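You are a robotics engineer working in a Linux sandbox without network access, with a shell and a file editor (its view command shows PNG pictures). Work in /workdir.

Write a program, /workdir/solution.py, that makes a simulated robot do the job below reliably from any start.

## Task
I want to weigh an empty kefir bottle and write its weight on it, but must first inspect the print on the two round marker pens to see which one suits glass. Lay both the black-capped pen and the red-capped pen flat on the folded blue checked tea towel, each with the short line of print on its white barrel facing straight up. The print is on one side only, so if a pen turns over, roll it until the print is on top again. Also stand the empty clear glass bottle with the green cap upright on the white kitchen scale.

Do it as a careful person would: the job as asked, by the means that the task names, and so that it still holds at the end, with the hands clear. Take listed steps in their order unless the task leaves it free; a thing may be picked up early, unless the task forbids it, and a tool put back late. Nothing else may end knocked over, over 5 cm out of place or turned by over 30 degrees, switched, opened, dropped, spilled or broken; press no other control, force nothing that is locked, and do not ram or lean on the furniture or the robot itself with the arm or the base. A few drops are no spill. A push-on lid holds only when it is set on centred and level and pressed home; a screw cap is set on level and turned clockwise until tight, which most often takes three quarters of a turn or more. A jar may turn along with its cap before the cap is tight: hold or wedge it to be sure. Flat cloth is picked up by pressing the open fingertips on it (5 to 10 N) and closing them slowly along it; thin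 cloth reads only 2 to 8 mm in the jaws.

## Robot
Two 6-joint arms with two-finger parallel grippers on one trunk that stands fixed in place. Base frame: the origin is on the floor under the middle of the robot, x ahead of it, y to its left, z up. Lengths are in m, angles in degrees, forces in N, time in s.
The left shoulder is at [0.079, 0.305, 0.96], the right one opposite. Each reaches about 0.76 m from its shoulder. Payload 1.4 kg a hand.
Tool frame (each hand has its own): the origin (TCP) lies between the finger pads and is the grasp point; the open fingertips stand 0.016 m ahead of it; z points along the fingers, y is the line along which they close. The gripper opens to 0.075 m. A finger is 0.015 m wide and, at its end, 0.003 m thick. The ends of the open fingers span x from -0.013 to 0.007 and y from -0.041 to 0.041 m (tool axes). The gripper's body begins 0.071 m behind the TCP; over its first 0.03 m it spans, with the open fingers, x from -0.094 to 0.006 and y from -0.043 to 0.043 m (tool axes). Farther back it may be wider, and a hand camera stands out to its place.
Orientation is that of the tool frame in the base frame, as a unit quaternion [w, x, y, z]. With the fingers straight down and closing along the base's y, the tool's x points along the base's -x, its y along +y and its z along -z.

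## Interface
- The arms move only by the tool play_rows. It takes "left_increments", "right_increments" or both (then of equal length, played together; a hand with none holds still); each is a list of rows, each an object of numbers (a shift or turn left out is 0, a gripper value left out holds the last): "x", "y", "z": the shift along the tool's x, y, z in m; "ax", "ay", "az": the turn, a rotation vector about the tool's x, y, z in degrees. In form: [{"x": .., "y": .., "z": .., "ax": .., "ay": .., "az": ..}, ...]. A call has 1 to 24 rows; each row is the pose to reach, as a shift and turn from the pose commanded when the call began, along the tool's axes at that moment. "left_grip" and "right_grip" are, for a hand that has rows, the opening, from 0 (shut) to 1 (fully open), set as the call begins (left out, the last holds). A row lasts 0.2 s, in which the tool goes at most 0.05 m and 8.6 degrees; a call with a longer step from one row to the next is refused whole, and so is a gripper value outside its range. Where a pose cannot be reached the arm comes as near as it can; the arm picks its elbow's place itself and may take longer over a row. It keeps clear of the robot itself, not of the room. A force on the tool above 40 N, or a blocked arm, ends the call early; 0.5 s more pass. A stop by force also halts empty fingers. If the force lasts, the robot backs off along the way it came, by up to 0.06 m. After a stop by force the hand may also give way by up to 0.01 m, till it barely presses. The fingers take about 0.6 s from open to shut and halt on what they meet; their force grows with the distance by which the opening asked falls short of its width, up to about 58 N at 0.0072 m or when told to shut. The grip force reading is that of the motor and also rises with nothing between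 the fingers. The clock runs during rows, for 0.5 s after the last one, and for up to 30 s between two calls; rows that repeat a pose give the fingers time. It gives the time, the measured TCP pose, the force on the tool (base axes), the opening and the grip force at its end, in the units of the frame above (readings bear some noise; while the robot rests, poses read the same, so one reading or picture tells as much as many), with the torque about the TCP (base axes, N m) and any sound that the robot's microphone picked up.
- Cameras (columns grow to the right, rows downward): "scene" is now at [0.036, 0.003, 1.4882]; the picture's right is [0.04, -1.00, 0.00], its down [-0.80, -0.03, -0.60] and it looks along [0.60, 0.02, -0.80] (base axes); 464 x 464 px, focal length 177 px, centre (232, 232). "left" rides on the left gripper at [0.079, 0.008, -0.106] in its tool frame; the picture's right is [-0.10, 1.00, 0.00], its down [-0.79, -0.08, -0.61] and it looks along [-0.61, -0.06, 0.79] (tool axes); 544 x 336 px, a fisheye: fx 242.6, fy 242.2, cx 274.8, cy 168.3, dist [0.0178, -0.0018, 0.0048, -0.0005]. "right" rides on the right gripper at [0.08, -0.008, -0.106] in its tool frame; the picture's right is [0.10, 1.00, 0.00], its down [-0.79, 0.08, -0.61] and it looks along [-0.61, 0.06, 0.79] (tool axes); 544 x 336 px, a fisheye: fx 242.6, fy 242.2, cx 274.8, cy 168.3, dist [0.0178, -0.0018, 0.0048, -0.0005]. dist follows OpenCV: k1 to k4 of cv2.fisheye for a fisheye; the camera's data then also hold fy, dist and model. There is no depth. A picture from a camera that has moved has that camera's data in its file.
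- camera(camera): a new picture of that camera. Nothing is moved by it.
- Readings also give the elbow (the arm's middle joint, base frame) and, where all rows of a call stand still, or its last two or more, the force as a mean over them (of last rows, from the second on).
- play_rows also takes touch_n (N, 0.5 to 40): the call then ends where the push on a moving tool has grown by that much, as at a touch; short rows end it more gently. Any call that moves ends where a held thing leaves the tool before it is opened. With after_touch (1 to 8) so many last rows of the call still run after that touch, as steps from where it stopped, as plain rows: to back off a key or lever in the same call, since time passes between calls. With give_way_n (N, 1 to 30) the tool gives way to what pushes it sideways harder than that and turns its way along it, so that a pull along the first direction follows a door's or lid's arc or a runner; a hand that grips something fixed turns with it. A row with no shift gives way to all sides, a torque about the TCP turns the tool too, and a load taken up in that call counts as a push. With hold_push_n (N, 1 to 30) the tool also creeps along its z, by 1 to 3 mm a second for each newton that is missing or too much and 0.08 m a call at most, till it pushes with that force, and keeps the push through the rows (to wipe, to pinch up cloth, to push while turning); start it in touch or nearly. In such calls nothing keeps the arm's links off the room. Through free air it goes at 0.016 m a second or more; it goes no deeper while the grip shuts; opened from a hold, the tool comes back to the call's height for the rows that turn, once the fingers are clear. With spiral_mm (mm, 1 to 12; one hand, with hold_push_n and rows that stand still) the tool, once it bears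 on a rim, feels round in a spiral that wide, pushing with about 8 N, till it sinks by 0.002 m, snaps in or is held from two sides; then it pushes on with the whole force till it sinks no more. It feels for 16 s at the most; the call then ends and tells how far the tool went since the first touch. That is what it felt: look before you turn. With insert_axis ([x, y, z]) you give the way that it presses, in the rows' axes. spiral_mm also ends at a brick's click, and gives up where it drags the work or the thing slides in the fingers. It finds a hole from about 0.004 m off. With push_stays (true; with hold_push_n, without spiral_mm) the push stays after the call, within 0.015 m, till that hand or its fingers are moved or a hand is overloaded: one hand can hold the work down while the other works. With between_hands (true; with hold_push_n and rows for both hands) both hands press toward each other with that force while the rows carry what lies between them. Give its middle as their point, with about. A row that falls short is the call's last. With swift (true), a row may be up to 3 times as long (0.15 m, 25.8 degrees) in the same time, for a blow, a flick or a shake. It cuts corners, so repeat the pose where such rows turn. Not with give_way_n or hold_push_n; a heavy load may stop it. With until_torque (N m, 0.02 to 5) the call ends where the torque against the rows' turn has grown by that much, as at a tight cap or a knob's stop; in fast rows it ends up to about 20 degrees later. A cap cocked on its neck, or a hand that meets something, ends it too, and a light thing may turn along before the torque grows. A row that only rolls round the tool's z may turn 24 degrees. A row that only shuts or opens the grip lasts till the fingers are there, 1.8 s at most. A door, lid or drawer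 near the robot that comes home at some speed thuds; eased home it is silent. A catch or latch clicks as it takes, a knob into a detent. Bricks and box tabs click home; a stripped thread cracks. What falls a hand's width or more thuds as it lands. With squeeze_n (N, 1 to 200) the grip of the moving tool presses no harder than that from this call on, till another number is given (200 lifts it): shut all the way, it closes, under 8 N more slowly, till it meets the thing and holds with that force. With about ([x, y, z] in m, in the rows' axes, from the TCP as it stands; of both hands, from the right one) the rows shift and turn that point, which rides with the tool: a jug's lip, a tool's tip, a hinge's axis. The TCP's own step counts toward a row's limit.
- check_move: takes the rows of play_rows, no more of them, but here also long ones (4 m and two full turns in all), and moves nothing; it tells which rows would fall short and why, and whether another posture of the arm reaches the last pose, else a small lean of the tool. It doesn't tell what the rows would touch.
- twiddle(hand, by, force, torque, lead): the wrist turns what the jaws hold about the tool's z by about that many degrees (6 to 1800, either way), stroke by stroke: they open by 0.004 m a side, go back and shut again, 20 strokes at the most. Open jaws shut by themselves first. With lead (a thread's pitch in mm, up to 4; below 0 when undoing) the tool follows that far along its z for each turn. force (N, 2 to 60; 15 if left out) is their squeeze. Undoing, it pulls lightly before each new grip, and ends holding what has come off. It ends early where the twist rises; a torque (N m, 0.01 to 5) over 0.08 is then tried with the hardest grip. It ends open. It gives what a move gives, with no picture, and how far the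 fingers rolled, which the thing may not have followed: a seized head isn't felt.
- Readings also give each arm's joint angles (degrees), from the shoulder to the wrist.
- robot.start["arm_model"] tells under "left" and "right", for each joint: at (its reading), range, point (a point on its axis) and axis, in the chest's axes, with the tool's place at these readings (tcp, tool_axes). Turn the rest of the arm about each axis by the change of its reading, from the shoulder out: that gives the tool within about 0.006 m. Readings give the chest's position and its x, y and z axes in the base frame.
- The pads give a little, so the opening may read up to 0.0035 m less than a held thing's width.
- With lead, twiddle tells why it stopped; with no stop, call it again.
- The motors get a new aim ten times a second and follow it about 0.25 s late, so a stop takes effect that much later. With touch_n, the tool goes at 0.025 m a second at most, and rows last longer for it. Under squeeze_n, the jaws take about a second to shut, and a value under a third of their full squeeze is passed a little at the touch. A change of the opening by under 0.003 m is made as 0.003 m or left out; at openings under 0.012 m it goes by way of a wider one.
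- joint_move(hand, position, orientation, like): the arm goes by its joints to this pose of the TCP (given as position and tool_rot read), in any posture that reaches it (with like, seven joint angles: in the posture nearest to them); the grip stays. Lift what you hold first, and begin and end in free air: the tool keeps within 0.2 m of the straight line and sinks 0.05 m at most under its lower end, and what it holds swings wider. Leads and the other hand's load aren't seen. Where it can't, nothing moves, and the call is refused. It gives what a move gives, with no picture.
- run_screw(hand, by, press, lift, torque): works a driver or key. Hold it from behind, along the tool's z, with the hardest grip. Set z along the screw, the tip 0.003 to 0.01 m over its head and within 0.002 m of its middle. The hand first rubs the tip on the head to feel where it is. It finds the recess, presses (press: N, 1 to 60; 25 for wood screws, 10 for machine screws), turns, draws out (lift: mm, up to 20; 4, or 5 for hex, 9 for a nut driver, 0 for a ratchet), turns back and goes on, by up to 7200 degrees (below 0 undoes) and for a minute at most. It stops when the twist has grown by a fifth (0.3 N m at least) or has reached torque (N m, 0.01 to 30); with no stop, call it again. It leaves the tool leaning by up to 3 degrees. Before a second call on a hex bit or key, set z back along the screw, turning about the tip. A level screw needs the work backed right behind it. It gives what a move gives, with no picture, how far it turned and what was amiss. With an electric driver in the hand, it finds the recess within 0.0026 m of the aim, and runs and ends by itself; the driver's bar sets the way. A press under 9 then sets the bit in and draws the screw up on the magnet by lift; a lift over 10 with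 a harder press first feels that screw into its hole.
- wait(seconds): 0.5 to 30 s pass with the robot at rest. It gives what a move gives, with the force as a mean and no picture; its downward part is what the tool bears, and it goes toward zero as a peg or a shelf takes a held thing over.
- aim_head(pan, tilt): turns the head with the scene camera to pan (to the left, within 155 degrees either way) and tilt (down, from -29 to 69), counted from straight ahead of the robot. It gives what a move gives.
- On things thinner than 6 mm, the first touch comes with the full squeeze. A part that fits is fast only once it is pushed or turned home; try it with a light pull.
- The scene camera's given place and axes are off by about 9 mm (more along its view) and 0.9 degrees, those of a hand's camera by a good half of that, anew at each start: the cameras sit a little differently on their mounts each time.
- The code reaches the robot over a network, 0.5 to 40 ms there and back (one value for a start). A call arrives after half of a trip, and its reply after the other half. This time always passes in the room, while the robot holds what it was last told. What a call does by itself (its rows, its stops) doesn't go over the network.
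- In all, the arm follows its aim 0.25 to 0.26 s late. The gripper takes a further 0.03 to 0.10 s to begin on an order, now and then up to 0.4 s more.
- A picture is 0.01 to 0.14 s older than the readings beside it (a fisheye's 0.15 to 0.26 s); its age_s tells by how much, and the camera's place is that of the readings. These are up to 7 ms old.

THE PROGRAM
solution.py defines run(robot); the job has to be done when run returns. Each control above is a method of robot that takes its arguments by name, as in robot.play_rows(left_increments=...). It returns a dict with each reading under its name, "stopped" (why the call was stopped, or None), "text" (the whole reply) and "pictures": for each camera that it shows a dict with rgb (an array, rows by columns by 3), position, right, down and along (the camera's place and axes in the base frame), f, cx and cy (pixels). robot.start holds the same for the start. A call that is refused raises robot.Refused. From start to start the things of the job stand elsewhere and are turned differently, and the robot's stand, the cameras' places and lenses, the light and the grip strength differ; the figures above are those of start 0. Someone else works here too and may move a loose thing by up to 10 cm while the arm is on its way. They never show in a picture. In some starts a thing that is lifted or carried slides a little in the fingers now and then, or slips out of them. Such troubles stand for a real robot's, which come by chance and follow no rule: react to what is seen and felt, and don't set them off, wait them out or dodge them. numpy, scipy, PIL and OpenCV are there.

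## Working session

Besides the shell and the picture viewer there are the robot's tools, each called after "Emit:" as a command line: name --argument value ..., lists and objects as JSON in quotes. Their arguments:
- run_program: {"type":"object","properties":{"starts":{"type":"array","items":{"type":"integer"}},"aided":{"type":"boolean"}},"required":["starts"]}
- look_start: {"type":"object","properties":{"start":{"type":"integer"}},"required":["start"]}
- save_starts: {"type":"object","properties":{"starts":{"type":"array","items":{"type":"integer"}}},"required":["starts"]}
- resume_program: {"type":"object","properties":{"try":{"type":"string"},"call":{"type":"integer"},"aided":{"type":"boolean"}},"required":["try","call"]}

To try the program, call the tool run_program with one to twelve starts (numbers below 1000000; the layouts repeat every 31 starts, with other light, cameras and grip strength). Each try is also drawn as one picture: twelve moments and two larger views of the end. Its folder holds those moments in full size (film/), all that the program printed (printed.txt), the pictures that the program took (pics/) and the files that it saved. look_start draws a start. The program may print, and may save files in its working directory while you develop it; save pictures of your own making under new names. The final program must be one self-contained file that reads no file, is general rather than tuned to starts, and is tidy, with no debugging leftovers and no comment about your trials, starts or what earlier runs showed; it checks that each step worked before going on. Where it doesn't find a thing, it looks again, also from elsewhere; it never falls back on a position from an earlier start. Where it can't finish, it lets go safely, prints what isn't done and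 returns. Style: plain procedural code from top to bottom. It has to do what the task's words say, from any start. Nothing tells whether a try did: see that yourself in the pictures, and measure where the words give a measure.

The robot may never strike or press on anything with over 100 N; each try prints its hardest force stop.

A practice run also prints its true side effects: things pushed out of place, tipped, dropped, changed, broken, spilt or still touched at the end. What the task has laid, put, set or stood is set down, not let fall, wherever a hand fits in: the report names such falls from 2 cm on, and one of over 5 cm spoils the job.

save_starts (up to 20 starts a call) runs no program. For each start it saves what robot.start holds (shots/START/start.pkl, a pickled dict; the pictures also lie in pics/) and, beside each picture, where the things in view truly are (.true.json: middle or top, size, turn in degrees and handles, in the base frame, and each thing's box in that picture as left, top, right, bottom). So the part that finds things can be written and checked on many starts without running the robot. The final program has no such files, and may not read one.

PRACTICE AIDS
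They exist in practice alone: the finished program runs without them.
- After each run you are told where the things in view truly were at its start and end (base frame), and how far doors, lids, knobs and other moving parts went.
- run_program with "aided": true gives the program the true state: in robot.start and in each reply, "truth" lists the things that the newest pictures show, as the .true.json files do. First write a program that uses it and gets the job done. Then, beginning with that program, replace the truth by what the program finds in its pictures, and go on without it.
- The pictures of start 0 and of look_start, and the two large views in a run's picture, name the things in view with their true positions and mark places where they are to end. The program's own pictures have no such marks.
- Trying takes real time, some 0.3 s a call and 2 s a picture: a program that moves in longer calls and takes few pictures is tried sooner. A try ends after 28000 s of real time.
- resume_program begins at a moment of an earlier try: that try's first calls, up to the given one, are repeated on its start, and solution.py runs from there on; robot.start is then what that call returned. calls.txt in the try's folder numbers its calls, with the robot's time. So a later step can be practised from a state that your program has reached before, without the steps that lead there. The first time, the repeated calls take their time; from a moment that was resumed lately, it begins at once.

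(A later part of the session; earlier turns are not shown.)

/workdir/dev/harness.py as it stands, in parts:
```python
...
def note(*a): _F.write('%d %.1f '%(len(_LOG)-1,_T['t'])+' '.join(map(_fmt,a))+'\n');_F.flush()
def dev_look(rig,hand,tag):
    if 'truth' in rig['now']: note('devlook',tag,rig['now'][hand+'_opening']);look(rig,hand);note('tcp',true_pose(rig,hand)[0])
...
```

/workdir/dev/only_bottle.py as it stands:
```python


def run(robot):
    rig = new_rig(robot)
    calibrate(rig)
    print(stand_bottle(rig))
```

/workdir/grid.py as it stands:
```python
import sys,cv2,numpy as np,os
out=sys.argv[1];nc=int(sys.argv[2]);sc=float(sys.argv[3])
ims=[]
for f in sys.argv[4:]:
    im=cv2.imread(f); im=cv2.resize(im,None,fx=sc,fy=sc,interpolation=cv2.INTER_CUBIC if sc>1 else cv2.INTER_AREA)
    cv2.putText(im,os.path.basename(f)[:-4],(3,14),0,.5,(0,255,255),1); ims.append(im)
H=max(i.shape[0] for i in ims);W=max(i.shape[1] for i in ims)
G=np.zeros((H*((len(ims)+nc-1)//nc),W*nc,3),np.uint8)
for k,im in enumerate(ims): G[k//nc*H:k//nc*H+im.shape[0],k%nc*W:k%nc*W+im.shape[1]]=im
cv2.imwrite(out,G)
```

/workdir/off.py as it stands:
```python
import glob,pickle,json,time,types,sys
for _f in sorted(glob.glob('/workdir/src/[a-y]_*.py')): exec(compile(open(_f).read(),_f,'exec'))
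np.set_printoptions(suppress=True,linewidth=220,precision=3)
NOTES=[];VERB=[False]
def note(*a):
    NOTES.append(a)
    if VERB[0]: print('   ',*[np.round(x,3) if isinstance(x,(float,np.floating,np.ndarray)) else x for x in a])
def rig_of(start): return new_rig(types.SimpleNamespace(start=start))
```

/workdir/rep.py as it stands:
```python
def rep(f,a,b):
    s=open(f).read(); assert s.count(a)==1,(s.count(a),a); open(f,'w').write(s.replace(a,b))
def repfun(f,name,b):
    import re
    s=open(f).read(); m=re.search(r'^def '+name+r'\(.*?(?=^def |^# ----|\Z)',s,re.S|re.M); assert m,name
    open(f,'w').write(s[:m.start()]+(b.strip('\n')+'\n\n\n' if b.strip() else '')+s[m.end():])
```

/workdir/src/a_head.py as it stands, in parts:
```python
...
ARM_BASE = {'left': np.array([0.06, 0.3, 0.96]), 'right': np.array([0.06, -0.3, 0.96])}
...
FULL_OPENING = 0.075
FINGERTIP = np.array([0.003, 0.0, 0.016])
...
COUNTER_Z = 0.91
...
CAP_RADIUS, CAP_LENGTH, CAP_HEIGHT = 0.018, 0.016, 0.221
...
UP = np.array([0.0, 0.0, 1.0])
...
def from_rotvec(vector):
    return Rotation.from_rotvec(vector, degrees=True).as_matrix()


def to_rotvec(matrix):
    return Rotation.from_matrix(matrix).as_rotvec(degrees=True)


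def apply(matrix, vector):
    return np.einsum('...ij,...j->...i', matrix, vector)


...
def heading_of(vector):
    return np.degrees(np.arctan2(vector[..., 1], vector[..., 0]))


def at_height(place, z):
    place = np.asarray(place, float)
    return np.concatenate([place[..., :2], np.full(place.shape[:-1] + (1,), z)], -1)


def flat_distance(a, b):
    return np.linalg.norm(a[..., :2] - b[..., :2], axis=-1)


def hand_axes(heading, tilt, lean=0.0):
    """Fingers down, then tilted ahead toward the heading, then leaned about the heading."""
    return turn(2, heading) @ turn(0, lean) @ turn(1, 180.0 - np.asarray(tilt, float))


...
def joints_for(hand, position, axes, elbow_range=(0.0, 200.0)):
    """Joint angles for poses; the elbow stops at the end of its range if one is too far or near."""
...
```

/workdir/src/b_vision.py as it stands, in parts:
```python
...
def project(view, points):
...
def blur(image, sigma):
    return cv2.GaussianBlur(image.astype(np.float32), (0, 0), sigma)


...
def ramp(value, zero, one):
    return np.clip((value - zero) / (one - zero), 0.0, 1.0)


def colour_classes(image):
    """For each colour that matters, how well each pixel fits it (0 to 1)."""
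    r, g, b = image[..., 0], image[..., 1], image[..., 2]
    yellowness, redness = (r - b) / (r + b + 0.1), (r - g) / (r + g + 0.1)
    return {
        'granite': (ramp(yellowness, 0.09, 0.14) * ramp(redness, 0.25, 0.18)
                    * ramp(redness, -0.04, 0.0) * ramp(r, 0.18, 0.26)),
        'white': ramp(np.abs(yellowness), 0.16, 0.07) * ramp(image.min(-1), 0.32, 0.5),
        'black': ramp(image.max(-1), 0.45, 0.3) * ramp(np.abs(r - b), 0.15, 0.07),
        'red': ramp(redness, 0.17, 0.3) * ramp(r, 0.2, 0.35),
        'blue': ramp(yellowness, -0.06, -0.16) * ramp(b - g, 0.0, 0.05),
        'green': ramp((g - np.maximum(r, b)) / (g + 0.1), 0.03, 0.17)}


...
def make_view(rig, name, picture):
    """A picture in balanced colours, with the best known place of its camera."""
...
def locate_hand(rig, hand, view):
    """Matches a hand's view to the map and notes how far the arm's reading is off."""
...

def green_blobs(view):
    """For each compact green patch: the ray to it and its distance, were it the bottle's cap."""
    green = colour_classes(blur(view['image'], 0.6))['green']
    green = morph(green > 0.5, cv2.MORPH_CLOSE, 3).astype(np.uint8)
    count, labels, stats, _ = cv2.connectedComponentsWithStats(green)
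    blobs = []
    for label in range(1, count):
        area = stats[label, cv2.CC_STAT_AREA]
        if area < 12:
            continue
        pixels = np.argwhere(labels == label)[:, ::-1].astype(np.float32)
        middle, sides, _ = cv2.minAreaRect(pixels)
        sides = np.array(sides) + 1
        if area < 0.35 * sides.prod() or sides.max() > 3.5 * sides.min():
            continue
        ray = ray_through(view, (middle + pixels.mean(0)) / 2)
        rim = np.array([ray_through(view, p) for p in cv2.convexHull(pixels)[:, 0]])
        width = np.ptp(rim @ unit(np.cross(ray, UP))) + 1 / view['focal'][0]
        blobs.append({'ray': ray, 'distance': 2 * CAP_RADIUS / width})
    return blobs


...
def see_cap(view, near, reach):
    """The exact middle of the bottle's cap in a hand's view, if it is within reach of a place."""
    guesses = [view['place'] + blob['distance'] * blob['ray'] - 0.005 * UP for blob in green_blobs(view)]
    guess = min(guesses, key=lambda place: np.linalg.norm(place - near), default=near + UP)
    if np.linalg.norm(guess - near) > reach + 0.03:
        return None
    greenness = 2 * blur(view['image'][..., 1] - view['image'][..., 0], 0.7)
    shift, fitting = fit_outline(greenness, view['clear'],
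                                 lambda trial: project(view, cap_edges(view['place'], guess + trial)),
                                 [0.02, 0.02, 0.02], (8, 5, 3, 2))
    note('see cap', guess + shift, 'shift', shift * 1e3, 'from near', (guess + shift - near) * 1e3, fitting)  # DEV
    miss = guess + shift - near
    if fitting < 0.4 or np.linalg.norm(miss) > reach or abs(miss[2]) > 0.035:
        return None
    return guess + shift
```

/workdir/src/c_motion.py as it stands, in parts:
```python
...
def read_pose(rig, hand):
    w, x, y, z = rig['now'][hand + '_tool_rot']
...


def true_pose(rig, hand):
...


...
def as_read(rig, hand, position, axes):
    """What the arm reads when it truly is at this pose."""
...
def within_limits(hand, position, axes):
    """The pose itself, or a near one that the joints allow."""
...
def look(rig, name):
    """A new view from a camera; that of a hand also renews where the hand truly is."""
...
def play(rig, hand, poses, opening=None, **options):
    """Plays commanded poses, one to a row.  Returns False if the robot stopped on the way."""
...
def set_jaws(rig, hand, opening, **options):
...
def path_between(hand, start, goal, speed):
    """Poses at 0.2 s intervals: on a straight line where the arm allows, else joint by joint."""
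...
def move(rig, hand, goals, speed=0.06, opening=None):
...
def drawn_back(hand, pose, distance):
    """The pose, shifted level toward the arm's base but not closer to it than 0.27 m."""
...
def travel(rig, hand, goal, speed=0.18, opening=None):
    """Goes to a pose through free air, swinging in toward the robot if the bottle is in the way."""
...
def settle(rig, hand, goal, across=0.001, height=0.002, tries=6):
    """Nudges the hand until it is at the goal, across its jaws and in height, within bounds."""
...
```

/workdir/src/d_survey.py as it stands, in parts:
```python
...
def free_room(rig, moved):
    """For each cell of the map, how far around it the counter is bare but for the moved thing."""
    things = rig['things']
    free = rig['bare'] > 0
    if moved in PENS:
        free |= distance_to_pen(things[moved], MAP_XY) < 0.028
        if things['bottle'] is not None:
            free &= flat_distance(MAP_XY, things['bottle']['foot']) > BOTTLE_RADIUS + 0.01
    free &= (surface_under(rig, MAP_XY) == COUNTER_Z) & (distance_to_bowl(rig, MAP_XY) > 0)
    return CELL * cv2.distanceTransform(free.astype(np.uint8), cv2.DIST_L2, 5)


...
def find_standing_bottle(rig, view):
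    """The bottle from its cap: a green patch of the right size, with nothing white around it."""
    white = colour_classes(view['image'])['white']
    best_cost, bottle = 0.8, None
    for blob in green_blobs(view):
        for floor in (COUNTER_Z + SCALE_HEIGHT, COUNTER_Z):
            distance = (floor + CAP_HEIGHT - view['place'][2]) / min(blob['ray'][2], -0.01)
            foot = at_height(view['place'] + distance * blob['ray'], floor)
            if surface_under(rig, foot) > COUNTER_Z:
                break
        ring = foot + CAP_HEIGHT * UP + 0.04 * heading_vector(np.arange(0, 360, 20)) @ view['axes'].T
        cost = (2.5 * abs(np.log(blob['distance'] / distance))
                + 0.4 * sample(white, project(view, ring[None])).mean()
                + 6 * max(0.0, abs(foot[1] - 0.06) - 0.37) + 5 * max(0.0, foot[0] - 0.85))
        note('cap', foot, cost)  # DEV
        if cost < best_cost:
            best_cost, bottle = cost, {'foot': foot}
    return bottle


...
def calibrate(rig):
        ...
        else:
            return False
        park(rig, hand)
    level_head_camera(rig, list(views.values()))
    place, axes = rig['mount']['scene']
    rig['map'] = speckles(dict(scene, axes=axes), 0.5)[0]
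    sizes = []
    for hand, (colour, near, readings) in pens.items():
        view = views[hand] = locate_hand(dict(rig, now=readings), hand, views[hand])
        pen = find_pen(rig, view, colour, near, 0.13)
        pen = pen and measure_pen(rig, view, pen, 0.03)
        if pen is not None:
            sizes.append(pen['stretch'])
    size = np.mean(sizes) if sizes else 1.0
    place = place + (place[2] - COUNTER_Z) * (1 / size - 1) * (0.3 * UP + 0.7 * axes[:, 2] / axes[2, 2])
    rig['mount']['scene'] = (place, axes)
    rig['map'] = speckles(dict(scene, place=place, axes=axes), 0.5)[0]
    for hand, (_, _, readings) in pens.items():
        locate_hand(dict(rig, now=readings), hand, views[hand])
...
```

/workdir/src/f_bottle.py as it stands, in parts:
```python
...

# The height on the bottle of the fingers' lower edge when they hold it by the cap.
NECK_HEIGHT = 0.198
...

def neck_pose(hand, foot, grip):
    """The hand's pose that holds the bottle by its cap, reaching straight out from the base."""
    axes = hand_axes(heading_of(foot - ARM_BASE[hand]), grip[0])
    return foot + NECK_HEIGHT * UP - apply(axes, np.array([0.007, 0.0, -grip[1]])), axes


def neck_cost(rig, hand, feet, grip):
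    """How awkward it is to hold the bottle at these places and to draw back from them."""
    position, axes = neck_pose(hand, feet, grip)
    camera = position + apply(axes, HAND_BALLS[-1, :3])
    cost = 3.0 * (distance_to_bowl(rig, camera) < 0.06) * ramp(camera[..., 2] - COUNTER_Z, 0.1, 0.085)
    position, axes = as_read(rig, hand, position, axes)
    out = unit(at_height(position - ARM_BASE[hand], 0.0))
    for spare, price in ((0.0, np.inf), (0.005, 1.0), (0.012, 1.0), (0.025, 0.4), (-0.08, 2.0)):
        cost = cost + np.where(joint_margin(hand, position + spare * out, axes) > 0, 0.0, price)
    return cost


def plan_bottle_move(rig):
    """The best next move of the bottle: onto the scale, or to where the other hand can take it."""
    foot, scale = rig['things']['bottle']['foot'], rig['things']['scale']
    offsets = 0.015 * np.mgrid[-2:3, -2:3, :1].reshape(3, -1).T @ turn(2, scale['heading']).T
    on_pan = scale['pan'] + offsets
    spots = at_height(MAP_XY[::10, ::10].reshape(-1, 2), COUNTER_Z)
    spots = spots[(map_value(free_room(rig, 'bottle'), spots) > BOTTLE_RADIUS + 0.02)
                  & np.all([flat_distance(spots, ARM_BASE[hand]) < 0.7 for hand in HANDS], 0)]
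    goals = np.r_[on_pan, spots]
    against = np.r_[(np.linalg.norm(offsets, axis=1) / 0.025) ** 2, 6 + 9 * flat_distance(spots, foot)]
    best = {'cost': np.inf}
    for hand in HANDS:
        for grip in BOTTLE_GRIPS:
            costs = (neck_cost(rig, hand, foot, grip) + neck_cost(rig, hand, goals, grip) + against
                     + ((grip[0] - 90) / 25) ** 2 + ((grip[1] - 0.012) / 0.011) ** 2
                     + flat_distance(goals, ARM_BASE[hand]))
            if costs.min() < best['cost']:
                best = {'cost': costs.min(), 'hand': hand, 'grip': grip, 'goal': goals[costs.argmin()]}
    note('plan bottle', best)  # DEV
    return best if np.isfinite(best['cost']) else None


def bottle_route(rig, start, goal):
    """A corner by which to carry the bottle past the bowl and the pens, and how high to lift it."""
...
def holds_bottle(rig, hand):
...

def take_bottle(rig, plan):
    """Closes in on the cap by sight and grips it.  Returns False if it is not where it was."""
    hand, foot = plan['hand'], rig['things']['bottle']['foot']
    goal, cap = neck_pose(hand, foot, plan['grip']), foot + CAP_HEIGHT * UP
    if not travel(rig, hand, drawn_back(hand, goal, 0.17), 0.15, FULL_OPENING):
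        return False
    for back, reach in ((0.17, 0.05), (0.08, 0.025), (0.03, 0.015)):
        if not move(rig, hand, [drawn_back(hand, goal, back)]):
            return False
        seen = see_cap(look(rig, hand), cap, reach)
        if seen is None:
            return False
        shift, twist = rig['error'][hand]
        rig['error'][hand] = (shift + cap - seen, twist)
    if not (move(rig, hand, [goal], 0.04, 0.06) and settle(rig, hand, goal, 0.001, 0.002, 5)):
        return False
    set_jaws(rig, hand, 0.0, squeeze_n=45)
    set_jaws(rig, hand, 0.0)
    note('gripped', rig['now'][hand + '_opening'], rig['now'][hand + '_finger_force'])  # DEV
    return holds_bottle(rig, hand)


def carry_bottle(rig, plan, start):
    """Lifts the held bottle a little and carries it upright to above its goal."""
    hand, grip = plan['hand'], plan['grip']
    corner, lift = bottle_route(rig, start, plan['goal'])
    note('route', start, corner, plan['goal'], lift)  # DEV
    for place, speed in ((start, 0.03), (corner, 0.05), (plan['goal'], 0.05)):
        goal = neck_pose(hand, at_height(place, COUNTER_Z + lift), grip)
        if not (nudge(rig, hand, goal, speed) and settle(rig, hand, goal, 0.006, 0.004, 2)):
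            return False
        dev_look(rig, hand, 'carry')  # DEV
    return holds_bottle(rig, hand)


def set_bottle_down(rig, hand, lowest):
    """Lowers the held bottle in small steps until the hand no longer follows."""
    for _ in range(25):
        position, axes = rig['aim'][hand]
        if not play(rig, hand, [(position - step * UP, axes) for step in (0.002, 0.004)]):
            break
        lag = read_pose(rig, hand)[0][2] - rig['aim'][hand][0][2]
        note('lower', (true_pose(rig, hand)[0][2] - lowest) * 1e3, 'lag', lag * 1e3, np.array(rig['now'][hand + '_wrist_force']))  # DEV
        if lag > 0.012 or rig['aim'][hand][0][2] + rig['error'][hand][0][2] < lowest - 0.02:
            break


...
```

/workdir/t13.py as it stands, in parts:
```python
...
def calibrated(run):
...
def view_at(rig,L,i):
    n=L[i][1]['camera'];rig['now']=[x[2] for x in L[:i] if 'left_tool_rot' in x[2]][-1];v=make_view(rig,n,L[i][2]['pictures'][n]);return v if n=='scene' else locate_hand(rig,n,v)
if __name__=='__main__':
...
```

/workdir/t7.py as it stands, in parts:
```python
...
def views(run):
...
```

```bash
cd /workdir && cat > tl.py <<'EOF'
from off import *
L=pickle.load(open(f'runs/{sys.argv[1]}/log.pkl','rb'));h=sys.argv[2];a,b=int(sys.argv[3]),int(sys.argv[4])
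rp=lambda r:read_pose({'now':r},h);aim=rp(L[0][2])
for i,(n,k,r) in enumerate(L):
    if n=='play_rows' and h+'_increments' in k:
        w=k[h+'_increments'][-1];aim=(aim[0]+aim[1]@[w['x'],w['y'],w['z']],aim[1]@from_rotvec([w['ax'],w['ay'],w['az']]))
        p,R=rp(r)
        if r['stopped']: aim=(p,R)
        if a<=i<=b: print(i,'p',np.round(p*1e3,1),'aim-p',np.round((aim[0]-p)*1e3,1),'rot',np.round(to_rotvec(R.T@aim[1]),1),'tilt %.1f'%(90+np.degrees(np.arcsin(R[2,2]))),'dj',np.round(joints_for(h,*aim)-joints_for(h,p,R),1)[1:4],'F',r[h+'_wrist_force'],r[h+'_opening'],r.get('sound',''))
    elif n=='camera' and a<=i<=b: print(i,k['camera'],[(x['centre'],x['tilt']) for x in r.get('truth',[]) if x['name'] in('glass bottle','green bottle cap')])
EOF
python3 tl.py 009_start17 left 55 95; python3 grid.py v/a1.png 3 0.9 $(ls runs/009_start17/pics/*left.png | tail -n 5) $(ls runs/009_start8/pics/*right.png | tail -n 1)
```

```text
55 p [ 711.1   65.4 1109.9] aim-p [ 1.5 -2.5 -4.7] rot [0.6 0.4 0.2] tilt 96.5 dj [ 0.7 -0.6  0.4] F [-11.3, 4.4, -1.7] 0.0751 
56 left [([0.726, 0.058, 1.023], 0), ([0.726, 0.058, 1.131], 0)]
57 p [ 739.3   55.3 1111.2] aim-p [ 0.4 -2.6 -6.2] rot [0.4 0.4 0.3] tilt 96.5 dj [ 0.5  0.1 -0.1] F [-7.9, 3.0, -1.9] 0.0599 
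58 p [ 739.9   53.9 1107.3] aim-p [ 0.2 -3.7 -8.5] rot [0.7 0.7 0.3] tilt 96.3 dj [ 0.6  0.1 -0. ] F [-7.3, 2.7, -0.7] 0.0599 
59 p [ 739.4   52.5 1104.5] aim-p [ 0.5 -3.5 -8.1] rot [0.7 0.6 0.2] tilt 96.0 dj [ 0.7  0.  -0. ] F [-8.5, 2.8, -0.5] 0.0599 
60 p [ 739.2   52.1 1104.7] aim-p [ 0.7 -3.1 -8.3] rot [0.6 0.7 0.2] tilt 96.1 dj [ 0.7 -0.1  0.1] F [-0.5, 0.6, 2.1] 0.0354 
61 p [ 739.2   52.1 1104.7] aim-p [ 0.7 -3.1 -8.3] rot [0.6 0.7 0.2] tilt 96.1 dj [ 0.7 -0.1  0.1] F [-1.4, 0.9, 2.2] 0.0354 
62 p [ 742.6   51.9 1108.4] aim-p [-2.1 -2.2 40.3] rot [ 0.3 -6.1 -0. ] tilt 89.3 dj [-1.  -1.6 -3.5] F [1.4, -0.2, -2.8] 0.0354 
63 p [ 742.7   50.5 1115.3] aim-p [-5.1  0.  53.7] rot [-0.4 -8.2 -0.2] tilt 90.9 dj [-2.2 -0.3 -5.7] F [3.6, -0.8, -3.0] 0.0354 
64 p [ 742.1   51.  1109.2] aim-p [-7.5  1.8 59.8] rot [-0.7 -7.9 -0.4] tilt 91.1 dj [-2.9 -0.6 -4.5] F [8.6, -2.9, -1.7] 0.0354 
65 left [([0.721, 0.059, 1.025], 5), ([0.73, 0.055, 1.133], 5)]
66 p [ 692.3   44.6 1109.9] aim-p [-6.2  0.8 59.1] rot [-0.5 -8.5 -0.4] tilt 90.6 dj [-2.7 -0.8 -5. ] F [7.8, -3.1, -2.4] 0.0354 
67 p [ 692.6   44.8 1109.7] aim-p [-5.1 -0.4 59.3] rot [-0.2 -8.6 -0.4] tilt 90.5 dj [-2.3 -1.4 -4.9] F [1.9, -0.8, -4.6] 0.0354 
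68 p [ 692.5   44.2 1111.2] aim-p [-3.9 -1.  57.8] rot [-0.3 -8.5 -0.5] tilt 90.6 dj [-1.9 -1.8 -4.8] F [-3.8, 1.2, -6.0] 0.0354 
69 left [([0.671, 0.051, 1.028], 5), ([0.681, 0.047, 1.136], 5)]
70 p [ 577.5  187.6 1124.3] aim-p [-2.6  0.9 44.7] rot [-0.5 -7.6 -0.5] tilt 91.4 dj [-1.8 -0.9 -5. ] F [1.3, -0.6, -3.2] 0.0354 
71 p [ 556.6  213.3 1126.5] aim-p [-2.5  1.7 42.5] rot [-0.5 -7.4 -0.5] tilt 91.7 dj [-1.7 -0.9 -4.8] F [4.9, -1.8, -2.3] 0.0354 
72 p [ 557.8  217.5 1126.2] aim-p [-2.2  0.2 42.8] rot [-0.3 -7.4 -0.5] tilt 91.7 dj [-1.6 -1.  -4.8] F [-0.1, -0.9, -3.7] 0.0354 
73 p [ 557.4  216.2 1126.3] aim-p [-1.6 -0.  42.7] rot [-0.4 -7.3 -0.6] tilt 91.7 dj [-1.5 -1.2 -4.6] F [2.4, -0.5, -2.9] 0.0354 
74 left [([0.537, 0.218, 1.046], 4), ([0.545, 0.217, 1.154], 4)]
75 p [ 557.7  215.9 1127.5] aim-p [-1.9  0.3 37.5] rot [-0.3 -6.9 -0.5] tilt 92.2 dj [-1.4 -0.5 -5. ] F [2.3, -0.2, -1.0] 0.0354 
76 p [ 556.5  216.5 1123.9] aim-p [-0.7 -0.3 37.1] rot [-0.3 -6.8 -0.5] tilt 92.2 dj [-1.1 -0.8 -5. ] F [2.7, -0.1, -0.9] 0.0354 
77 p [ 556.2  217.1 1122.5] aim-p [-0.4 -0.9 34.5] rot [-0.2 -6.5 -0.5] tilt 92.6 dj [-0.9 -0.7 -4.9] F [1.4, -1.2, -1.1] 0.0354 
78 p [ 555.8  216.3 1122.3] aim-p [-0.  -0.1 30.7] rot [-0.3 -6.  -0.4] tilt 93.1 dj [-0.7 -0.5 -4.8] F [-0.4, 0.4, -2.7] 0.0354 
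79 p [ 555.4  216.8 1121.9] aim-p [ 0.4 -0.6 27.1] rot [-0.3 -5.4 -0.5] tilt 93.7 dj [-0.5 -0.5 -4.4] F [-0.6, 0.3, -0.8] 0.0354 
80 p [ 555.4  216.9 1121.6] aim-p [ 0.4 -0.7 23.4] rot [-0.2 -4.7 -0.4] tilt 94.4 dj [-0.4 -0.4 -4. ] F [1.4, -0.6, -0.3] 0.0354 
81 p [ 554.4  217.6 1121.1] aim-p [ 1.4 -1.4 19.9] rot [-0.2 -4.1 -0.3] tilt 95.0 dj [-0.  -0.6 -3.5] F [0.0, 1.0, 0.1] 0.0354 
82 p [ 555.   216.1 1120.8] aim-p [ 0.8  0.1 16.2] rot [-0.2 -3.5 -0.3] tilt 95.6 dj [-0.1 -0.2 -3.2] F [-2.3, 0.6, 0.1] 0.0354 
83 p [ 554.8  216.3 1121. ] aim-p [ 1.  -0.1 12. ] rot [-0.1 -2.9 -0.3] tilt 96.2 dj [ 0.1 -0.1 -2.9] F [-0.6, 1.0, 2.0] 0.0354 
84 p [ 554.4  217.3 1121.3] aim-p [ 1.4 -1.1  7.7] rot [-0.1 -2.  -0.3] tilt 97.1 dj [ 0.3 -0.2 -2.1] F [-0.3, -0.3, 1.7] 0.0354 
85 p [ 554.6  216.  1121.2] aim-p [1.2 0.2 3.8] rot [-0.2 -1.3 -0.2] tilt 97.8 dj [ 0.4  0.1 -1.7] F [-1.5, -0.3, 3.5] 0.0354 
86 p [ 554.7  216.3 1121.4] aim-p [ 1.1 -0.1 -0.4] rot [-0.1 -0.8 -0.2] tilt 98.3 dj [ 0.6  0.4 -1.8] F [-1.0, 0.3, 2.9] 0.0354 
87 p [ 554.3  217.1 1121.2] aim-p [ 1.5 -0.9 -4.2] rot [-0.   0.  -0.2] tilt 99.1 dj [ 0.7  0.3 -1. ] F [-1.5, 0.4, 4.9] 0.0354 
88 p [ 555.2  216.5 1121.3] aim-p [ 0.6 -0.3 -8.3] rot [-0.1  0.5 -0.1] tilt 99.6 dj [ 0.7  0.8 -1. ] F [1.5, 0.0, 4.3] 0.0354 
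89 p [ 554.5  216.6 1121.2] aim-p [  1.3  -0.4 -12.2] rot [ 0.1  1.4 -0.2] tilt 100.5 dj [ 0.9  0.6 -0.1] F [-0.9, 0.6, 4.2] 0.0354 
90 left [([0.543, 0.217, 1.042], 2), ([0.539, 0.218, 1.15], 2)]
91 p [ 555.1  217.  1120.1] aim-p [  0.7  -0.8 -11.1] rot [ 0.1  1.1 -0.2] tilt 100.2 dj [ 0.8  0.7 -0.4] F [-1.2, -0.3, 1.3] 0.0424 
92 p [ 555.3  216.4 1116.6] aim-p [ 0.5 -0.2 -7.6] rot [ 0.1  1.  -0.2] tilt 100.1 dj [0.5 0.4 0.2] F [0.3, -0.3, 1.7] 0.0751 
93 p [ 468.6  231.2 1139.3] aim-p [-2.2 -0.5 -2.7] rot [-0.1  0.6  0.1] tilt 100.6 dj [-0.5  0.4  0.7] F [3.6, -0.1, 0.8] 0.0751 
94 p [ 256.5  515.4 1039.4] aim-p [-1.9  1.7 -0.3] rot [-0.5 -0.1  0.2] tilt 13.0 dj [-0.1  0.2 -0.2] F [1.0, -0.2, -2.1] 0.0751 
95 scene [([0.548, 0.217, 1.041], 0), ([0.548, 0.217, 1.149], 0)]
```

View /workdir/v/a1.png

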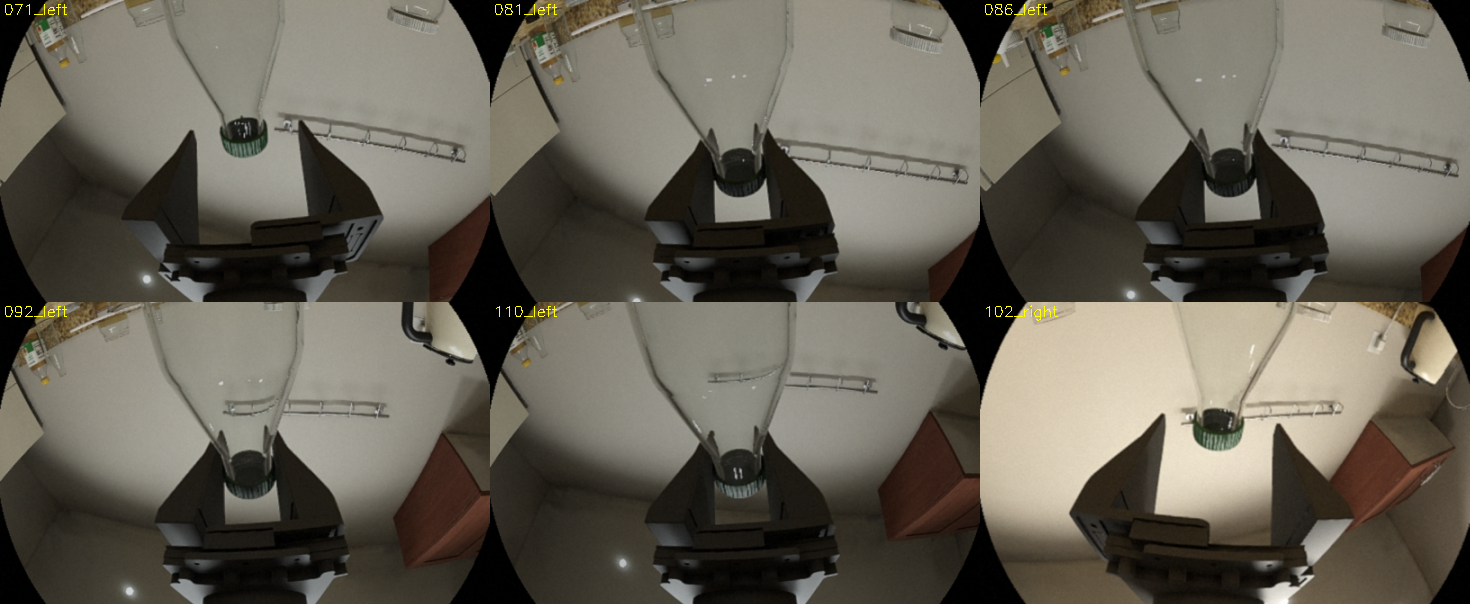

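```bash
cd /workdir && cat > t14.py <<'EOF'
from t13 import *
ims=[]
for run in ('009_start17','009_start24','009_start8'):
    rig,L=calibrated(run)
    I=[i for i in range(15,len(L)) if L[i][0]=='camera' and L[i][1]['camera']!='scene']
    for i in I[:3]+([I[-1]] if run!='009_start17' else [I[11]]):
        n=L[i][1]['camera'];rig['now']=[x[2] for x in L[:i] if 'left_tool_rot' in x[2]][-1];v=make_view(rig,n,L[i][2]['pictures'][n])
        c=[x['centre'] for x in L[i][2]['truth'] if x['name']=='green bottle cap'][0];p=project(v,np.array(c)).astype(int)
        im=blur(v['image'],1.5)[p[1]-45:p[1]+45,p[0]-45:p[0]+45];r,g,b=im.transpose(2,0,1)
        G=lambda a:np.repeat(a[...,None],3,2)
        ims.append(np.vstack([v['image'][p[1]-45:p[1]+45,p[0]-45:p[0]+45,::-1],G(colour_classes(im)['green']),G(ramp((g-r)/(g+.1),0,.2))]))
cv2.imwrite('v/a1.png',cv2.resize(np.clip(np.hstack(ims)*255,0,255).astype(np.uint8),None,fx=1.4,fy=1.4))
EOF
python3 t14.py
```

```text
Traceback (most recent call last):
  File "/workdir/t14.py", line 12, in <module>
    cv2.imwrite('v/a1.png',cv2.resize(np.clip(np.hstack(ims)*255,0,255).astype(np.uint8),None,fx=1.4,fy=1.4))
                                              ~~~~~~~~~^^^^^
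ValueError: all the input array dimensions except for the concatenation axis must match exactly, but along dimension 0, the array at index 0 has size 270 and the array at index 4 has size 0
```

View /workdir/v/a1.png

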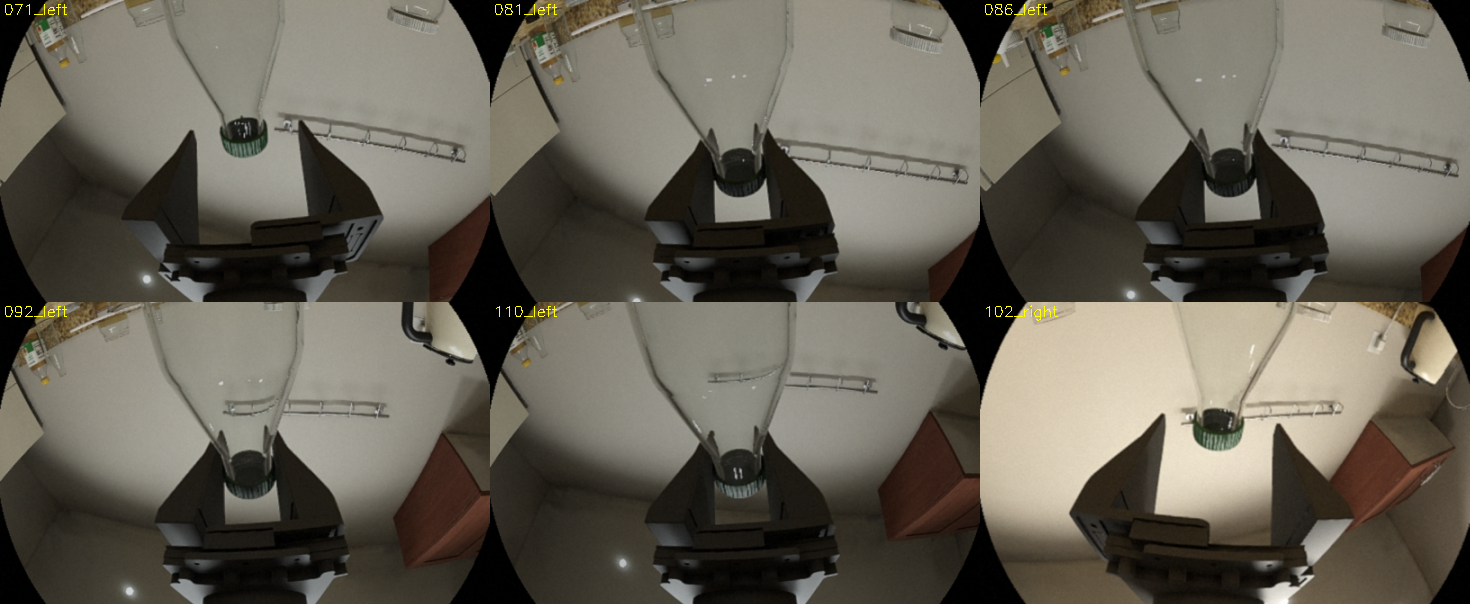

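```bash
cd /workdir && rm v/a1.png; sed -i 's/p=project(v,np.array(c)).astype(int)/p=project(v,np.array(c)).astype(int);print(p,end=" ");p=np.maximum(p,45)/' t14.py && python3 t14.py
```

```text
[267  77] [269 127] [272 171] [270 167] [265  32] [268 105] [269 164] [273  61] [281  41] [267  56] [266  88] [266  98] 
```

View /workdir/v/a1.png

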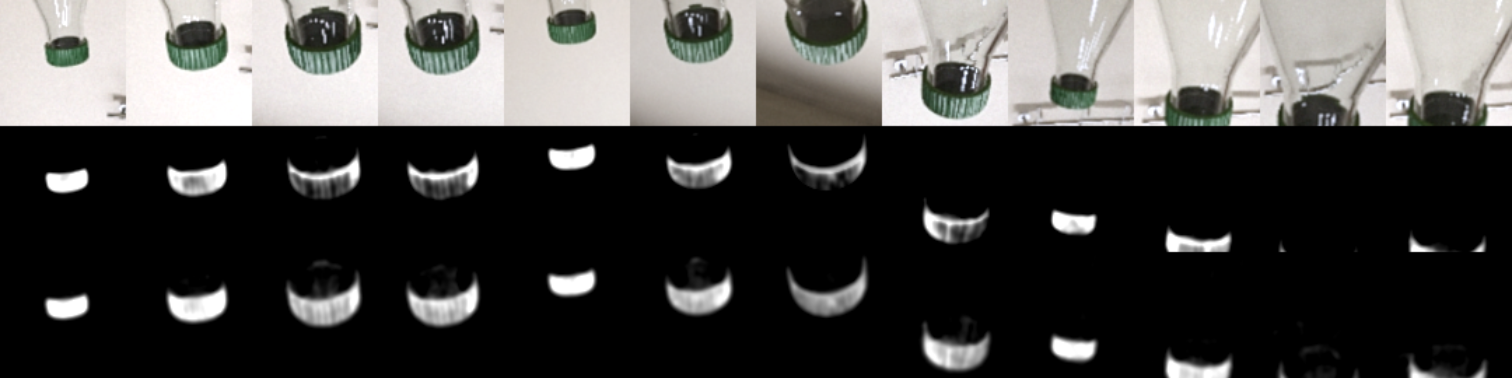

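```bash
cd /workdir && cat > e.py <<'EOF'
from rep import *
rep('src/b_vision.py',"'green': ramp((g - np.maximum(r, b)) / (g + 0.1), 0.03, 0.17)}","'green': ramp((g - r) / (g + 0.1), 0.02, 0.13) * ramp((g - b) / (g + 0.1), -0.05, 0.01)}")
rep('src/b_vision.py',"def green_blobs(view):","def green_blobs(view, softness):")
rep('src/b_vision.py',"colour_classes(blur(view['image'], 0.6))['green']","colour_classes(blur(view['image'], softness))['green']")
rep('src/b_vision.py',"    guesses = [view['place'] + blob['distance'] * blob['ray'] - 0.005 * UP for blob in green_blobs(view)]","    guesses = [view['place'] + blob['distance'] * blob['ray'] - 0.005 * UP\n               for blob in green_blobs(view, 1.3)]")
rep('src/d_survey.py',"green_blobs(view):","green_blobs(view, 0.6):")
repfun('src/c_motion.py','nudge','''
def lag_of(rig, hand):
    """How far the command lies from where the hand is: a shift and a turn in the tool's axes."""
    aim, now = rig['aim'][hand], read_pose(rig, hand)
    return now[1].T @ (aim[0] - now[0]), to_rotvec(now[1].T @ aim[1])


def nudge(rig, hand, goal, speed=0.03, most_lag=0.012):
    """Shifts the command by what the hand still lacks, so that the joints' lag is made up."""
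    shift, twist = lag_of(rig, hand)
    position, axes = within_limits(hand, *as_read(rig, hand, *goal))
    target = within_limits(hand, position + axes @ np.clip(shift, -most_lag, most_lag),
                           axes @ from_rotvec(np.clip(twist, -200 * most_lag, 200 * most_lag)))
    return play(rig, hand, path_between(hand, rig['aim'][hand], target, speed))
''')
rep('src/d_survey.py',"        locate_hand(dict(rig, now=readings), hand, views[hand])\n    return True","        locate_hand(dict(rig, now=readings), hand, views[hand])\n    rig['usual_error'] = dict(rig['error'])\n    return True")
rep('src/e_pens.py',"    things = rig['things']\n    for attempt in","    things = rig['things']\n    rig['error'].update(rig['usual_error'])\n    for attempt in")
f='src/f_bottle.py'
s=open(f).read();a=s.index('# The height on the bottle');b=s.index('def neck_pose')
open(f,'w').write(s[:a]+'''# Ways to hold the bottle: the hand's tilt, and the x and z of the cap in the tool frame.
BOTTLE_GRIPS = np.array([(tilt, x, z) for tilt in (75, 82, 90, 98, 106, 113)
                         for x, z in ((-0.014, -0.011), (-0.012, -0.005), (-0.008, 0.0), (-0.004, 0.004))])
MOST_SAG = 0.09


'''+s[b:])
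repfun(f,'neck_pose','''
def cap_pose(hand, foot, grip):
    """The hand's pose that holds the bottle by its cap, reaching straight out from the base."""
    axes = hand_axes(heading_of(foot - ARM_BASE[hand]), grip[0])
    return foot + CAP_HEIGHT * UP - apply(axes, np.array([grip[1], 0.0, grip[2]])), axes
''')
s=open(f).read().replace('neck_pose','cap_pose').replace('neck_cost','cap_cost');open(f,'w').write(s)
rep(f,"((0.0, np.inf), (0.005, 1.0), (0.012, 1.0), (0.025, 0.4), (-0.08, 2.0)):","((-0.02, np.inf), (-0.008, 6.0), (-0.004, 2.0), (0.0, 2.0), (0.005, 1.0),\n                         (0.012, 0.6), (0.025, 0.3), (-0.08, 2.0)):")
rep(f,"((grip[1] - 0.012) / 0.011) ** 2","((grip[2] + 0.011) / 0.011) ** 2")
repfun(f,'take_bottle','''
def take_bottle(rig, plan):
    """Closes in on the cap by sight and grips it.  Returns False if it is not where it was."""
    hand, foot = plan['hand'], rig['things']['bottle']['foot']
    cap = foot + CAP_HEIGHT * UP
    for back, speed, reach in ((0.16, 0.15, 0.05), (0.08, 0.06, 0.025), (0.035, 0.05, 0.018)):
        goal = drawn_back(hand, cap_pose(hand, foot, plan['grip']), back)
        if not travel(rig, hand, goal, speed, FULL_OPENING):
            return False
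        seen = see_cap(look(rig, hand), cap, reach)
        if seen is None:
            return False
        shift, twist = rig['error'][hand]
        rig['error'][hand] = (shift + cap - seen, twist)
        renewed = plan_bottle_move(rig, hand)
        if renewed is None or renewed['hand'] != hand:
            return False
        plan.update(renewed)
    goal = cap_pose(hand, foot, plan['grip'])
    if not (move(rig, hand, [goal], 0.04, 0.06) and settle(rig, hand, goal, 0.001, 0.002, 5)):
        return False
    position, axes = true_pose(rig, hand)
    note('cap in tool', axes.T @ (cap - position) * 1e3, plan['grip'])  # DEV
    if (cap - position) @ axes[:, 2] > FINGERTIP[2] - 0.006:
        return False
    set_jaws(rig, hand, 0.0, squeeze_n=50)
    set_jaws(rig, hand, 0.0)
    note('gripped', rig['now'][hand + '_opening'], rig['now'][hand + '_finger_force'])  # DEV
    return holds_bottle(rig, hand)
''')
rep(f,"def plan_bottle_move(rig):","def plan_bottle_move(rig, hand_on_its_way=None):")
rep(f,"+ flat_distance(goals, ARM_BASE[hand]))","+ flat_distance(goals, ARM_BASE[hand]) - 7.0 * (hand == hand_on_its_way))")
repfun(f,'carry_bottle','''
def sag_of(rig, hand):
    return rig['aim'][hand][0][2] - read_pose(rig, hand)[0][2]


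def change_height(rig, hand, goal, step):
    """Takes the held bottle up or down by at most one step, keeping it upright and in place."""
    z = true_pose(rig, hand)[0][2]
    note('height', (z - goal[0][2]) * 1e3, 'sag', sag_of(rig, hand) * 1e3, to_rotvec(true_pose(rig, hand)[1].T @ goal[1]))  # DEV
    place = at_height(goal[0], np.clip(goal[0][2], z - step, z + step))
    return nudge(rig, hand, (place, goal[1]), 0.03, MOST_SAG) and holds_bottle(rig, hand)


def carry_bottle(rig, plan, start):
    """Lifts the held bottle a little and carries it upright to above its goal."""
    hand, grip = plan['hand'], plan['grip']
    corner, lift = bottle_route(rig, start, plan['goal'])
    note('route', start, corner, plan['goal'], lift)  # DEV
    places = [start]
    for end in (corner, plan['goal']):
        count = int(np.ceil(flat_distance(places[-1], end) / 0.06))
        places += list(np.linspace(places[-1], end, count + 1)[1:])
    for number, place in enumerate(places):
        goal = cap_pose(hand, at_height(place, COUNTER_Z + lift), grip)
        if number and not (nudge(rig, hand, goal, 0.05, MOST_SAG) and holds_bottle(rig, hand)):
            return False
        for _ in range(12):
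            if true_pose(rig, hand)[0][2] > goal[0][2] - 0.005:
                break
            if not change_height(rig, hand, goal, 0.015):
                return False
        else:
            return False
        dev_look(rig, hand, 'carry')  # DEV
    return True
''')
repfun(f,'set_bottle_down','''
def set_bottle_down(rig, hand, foot, grip):
    """Lowers the held bottle in small steps until the arm no longer sags under its weight."""
    goal = cap_pose(hand, foot - 0.025 * UP, grip)
    for _ in range(30):
        if sag_of(rig, hand) < -0.003 or not change_height(rig, hand, goal, 0.007):
            break
''')
rep(f,"set_bottle_down(rig, hand, cap_pose(hand, plan['goal'], plan['grip'])[0][2])","set_bottle_down(rig, hand, plan['goal'], plan['grip'])")
rep(f,"    things = rig['things']\n    for _ in range(6):","    things = rig['things']\n    rig['error'].update(rig['usual_error'])\n    for _ in range(6):")
EOF
python3 e.py && ./build.sh dev/only_bottle.py
```

```text
(no output)
```

Emit:
run_program --starts '[30,24,8]' --aided true

```text
start 30: the program ran to its end; ended at 101 s after 64 calls; force stops 0; side effects: none; picture: runs/010_start30/film.png
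truly, at the start (base frame, m): marker pen middle [0.434, -0.235, 0.919], turned -26.0 degrees; folded tea towel middle [0.514, -0.003, 0.918], turned -73.0 degrees; marker pen middle [0.376, 0.188, 0.919], turned 91.0 degrees; glass bottle middle [0.767, 0.15, 1.023], turned 53.0 degrees; kitchen scale pan top [0.538, 0.32, 0.928], turned -90.0 degrees; kitchen scale tare button middle [0.434, 0.265, 0.929], slid to -0.0 (shut 0.0, open 0.002); kitchen scale middle [0.52, 0.32, 0.919], turned -90.0 degrees; wooden spoon middle [0.42, -0.75, 0.918], turned -90.0 degrees; small glass bowl middle [0.73, 0.27, 0.939], turned -90.0 degrees; top left unit drawer middle [0.577, 0.55, 0.786], slid to 0.0 (shut 0.0, open 0.475)
truly, at the end (base frame, m): marker pen middle [0.434, -0.235, 0.919], turned -26.0 degrees; folded tea towel middle [0.514, -0.003, 0.918], turned -73.0 degrees; marker pen middle [0.376, 0.188, 0.919], turned 91.0 degrees; glass bottle middle [0.55, 0.328, 1.041], turned 68.0 degrees; kitchen scale pan top [0.538, 0.32, 0.928], turned -90.0 degrees; wooden spoon middle [0.42, -0.75, 0.918], turned -90.0 degrees; kitchen scale middle [0.52, 0.32, 0.919], turned -90.0 degrees; green bottle cap middle [0.55, 0.328, 1.149], turned 68.0 degrees; top left unit drawer middle [0.577, 0.55, 0.786], slid to 0.0 (shut 0.0, open 0.475); dial middle [0.66, 0.64, 0.958], turned to 0.0 degrees (shut 0.0, open 355.0); kitchen timer middle [0.66, 0.64, 0.927], turned -80.0 degrees
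truly, parts that move: kitchen scale tare button slides from 0 (shut) to 2 (open) mm: -0 at the start, -0 to -0 on the way, -0 at the end; top left unit drawer slides from 0 (shut) to 475 (open) mm: 0 at the start, 0 to 0 on the way, 0 at the end; dial turns from 0 (shut) to 355 (open) degrees: 0 at the start, 0 to 0 on the way, 0 at the end; kettle switch turns from 0 (shut) to 14 (open) degrees: 0 at the start, 0 to 0 on the way, 0 at the end
True

start 24: the program ran to its end; ended at 153 s after 87 calls; force stops 0; side effects: scale was pushed out of place; picture: runs/010_start24/film.png
truly, at the start (base frame, m): marker pen middle [0.555, -0.246, 0.919], turned -111.0 degrees; folded tea towel middle [0.49, -0.04, 0.918], turned 160.0 degrees; marker pen middle [0.522, 0.114, 0.919], turned -7.0 degrees; glass bottle middle [0.749, -0.001, 1.023], turned -176.0 degrees; kitchen scale pan top [0.588, 0.27, 0.928], turned -90.0 degrees; kitchen scale tare button middle [0.484, 0.215, 0.929], slid to -0.0 (shut 0.0, open 0.002); kitchen scale middle [0.57, 0.27, 0.919], turned -90.0 degrees; top left unit drawer middle [0.627, 0.5, 0.786], slid to 0.0 (shut 0.0, open 0.475); right middle cupboard door middle [0.429, -0.399, 0.515], turned to 0.0 degrees (shut 0.0, open 108.0)
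truly, at the end (base frame, m): marker pen middle [0.555, -0.246, 0.919], turned -111.0 degrees; folded tea towel middle [0.49, -0.04, 0.918], turned 160.0 degrees; marker pen middle [0.522, 0.114, 0.919], turned -7.0 degrees; glass bottle middle [0.58, 0.341, 1.041], turned -147.0 degrees; kitchen scale pan top [0.573, 0.341, 0.928], turned -75.0 degrees; kitchen scale middle [0.555, 0.336, 0.919], turned -75.0 degrees; green bottle cap middle [0.58, 0.341, 1.149], turned -147.0 degrees; wooden spoon middle [0.47, -0.8, 0.918], turned -90.0 degrees; top left unit drawer middle [0.627, 0.5, 0.786], slid to 0.0 (shut 0.0, open 0.475)
truly, parts that move: kitchen scale tare button slides from 0 (shut) to 2 (open) mm: -0 at the start, -0 to -0 on the way, -0 at the end; top left unit drawer slides from 0 (shut) to 475 (open) mm: 0 at the start, 0 to 0 on the way, 0 at the end; right middle cupboard door turns from 0 (shut) to 108 (open) degrees: 0 at the start, 0 to 0 on the way, 0 at the end; dial turns from 0 (shut) to 355 (open) degrees: 0 at the start, 0 to 0 on the way, 0 at the end; kettle switch turns from 0 (shut) to 14 (open) degrees: 0 at the start, 0 to 0 on the way, 0 at the end
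True

start 8: the program ran to its end; ended at 105 s after 66 calls; force stops 0; side effects: none; picture: runs/010_start8/film.png
truly, at the start (base frame, m): marker pen middle [0.529, -0.387, 0.919], turned 115.0 degrees; folded tea towel middle [0.548, -0.185, 0.918], turned -54.0 degrees; marker pen middle [0.531, 0.004, 0.919], turned -11.0 degrees; glass bottle middle [0.752, -0.066, 1.023], turned 84.0 degrees; kitchen scale pan top [0.588, 0.17, 0.928], turned -90.0 degrees; kitchen scale tare button middle [0.484, 0.115, 0.929], slid to -0.0 (shut 0.0, open 0.002); kitchen scale middle [0.57, 0.17, 0.919], turned -90.0 degrees; top left unit drawer middle [0.627, 0.4, 0.786], slid to 0.0 (shut 0.0, open 0.475); right middle cupboard door middle [0.429, -0.499, 0.515], turned to 0.0 degrees (shut 0.0, open 108.0); wooden spoon middle [0.47, -0.9, 0.918], turned -90.0 degrees; second left unit drawer middle [0.627, 0.4, 0.641], slid to 0.0 (shut 0.0, open 0.475); kitchen timer middle [0.71, 0.49, 0.927], turned -80.0 degrees
truly, at the end (base frame, m): marker pen middle [0.529, -0.387, 0.919], turned 115.0 degrees; folded tea towel middle [0.548, -0.185, 0.918], turned -54.0 degrees; marker pen middle [0.531, 0.004, 0.919], turned -11.0 degrees; glass bottle middle [0.599, 0.171, 1.041], turned 106.0 degrees; kitchen scale pan top [0.588, 0.17, 0.928], turned -90.0 degrees
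truly, parts that move: kitchen scale tare button slides from 0 (shut) to 2 (open) mm: -0 at the start, -0 to -0 on the way, -0 at the end; top left unit drawer slides from 0 (shut) to 475 (open) mm: 0 at the start, 0 to 0 on the way, 0 at the end; right middle cupboard door turns from 0 (shut) to 108 (open) degrees: 0 at the start, 0 to 0 on the way, 0 at the end; second left unit drawer slides from 0 (shut) to 475 (open) mm: 0 at the start, 0 to 0 on the way, 0 at the end; dial turns from 0 (shut) to 355 (open) degrees: 0 at the start, 0 to 0 on the way, 0 at the end; kettle switch turns from 0 (shut) to 14 (open) degrees: 0 at the start, 0 to 0 on the way, 0 at the end
True
```

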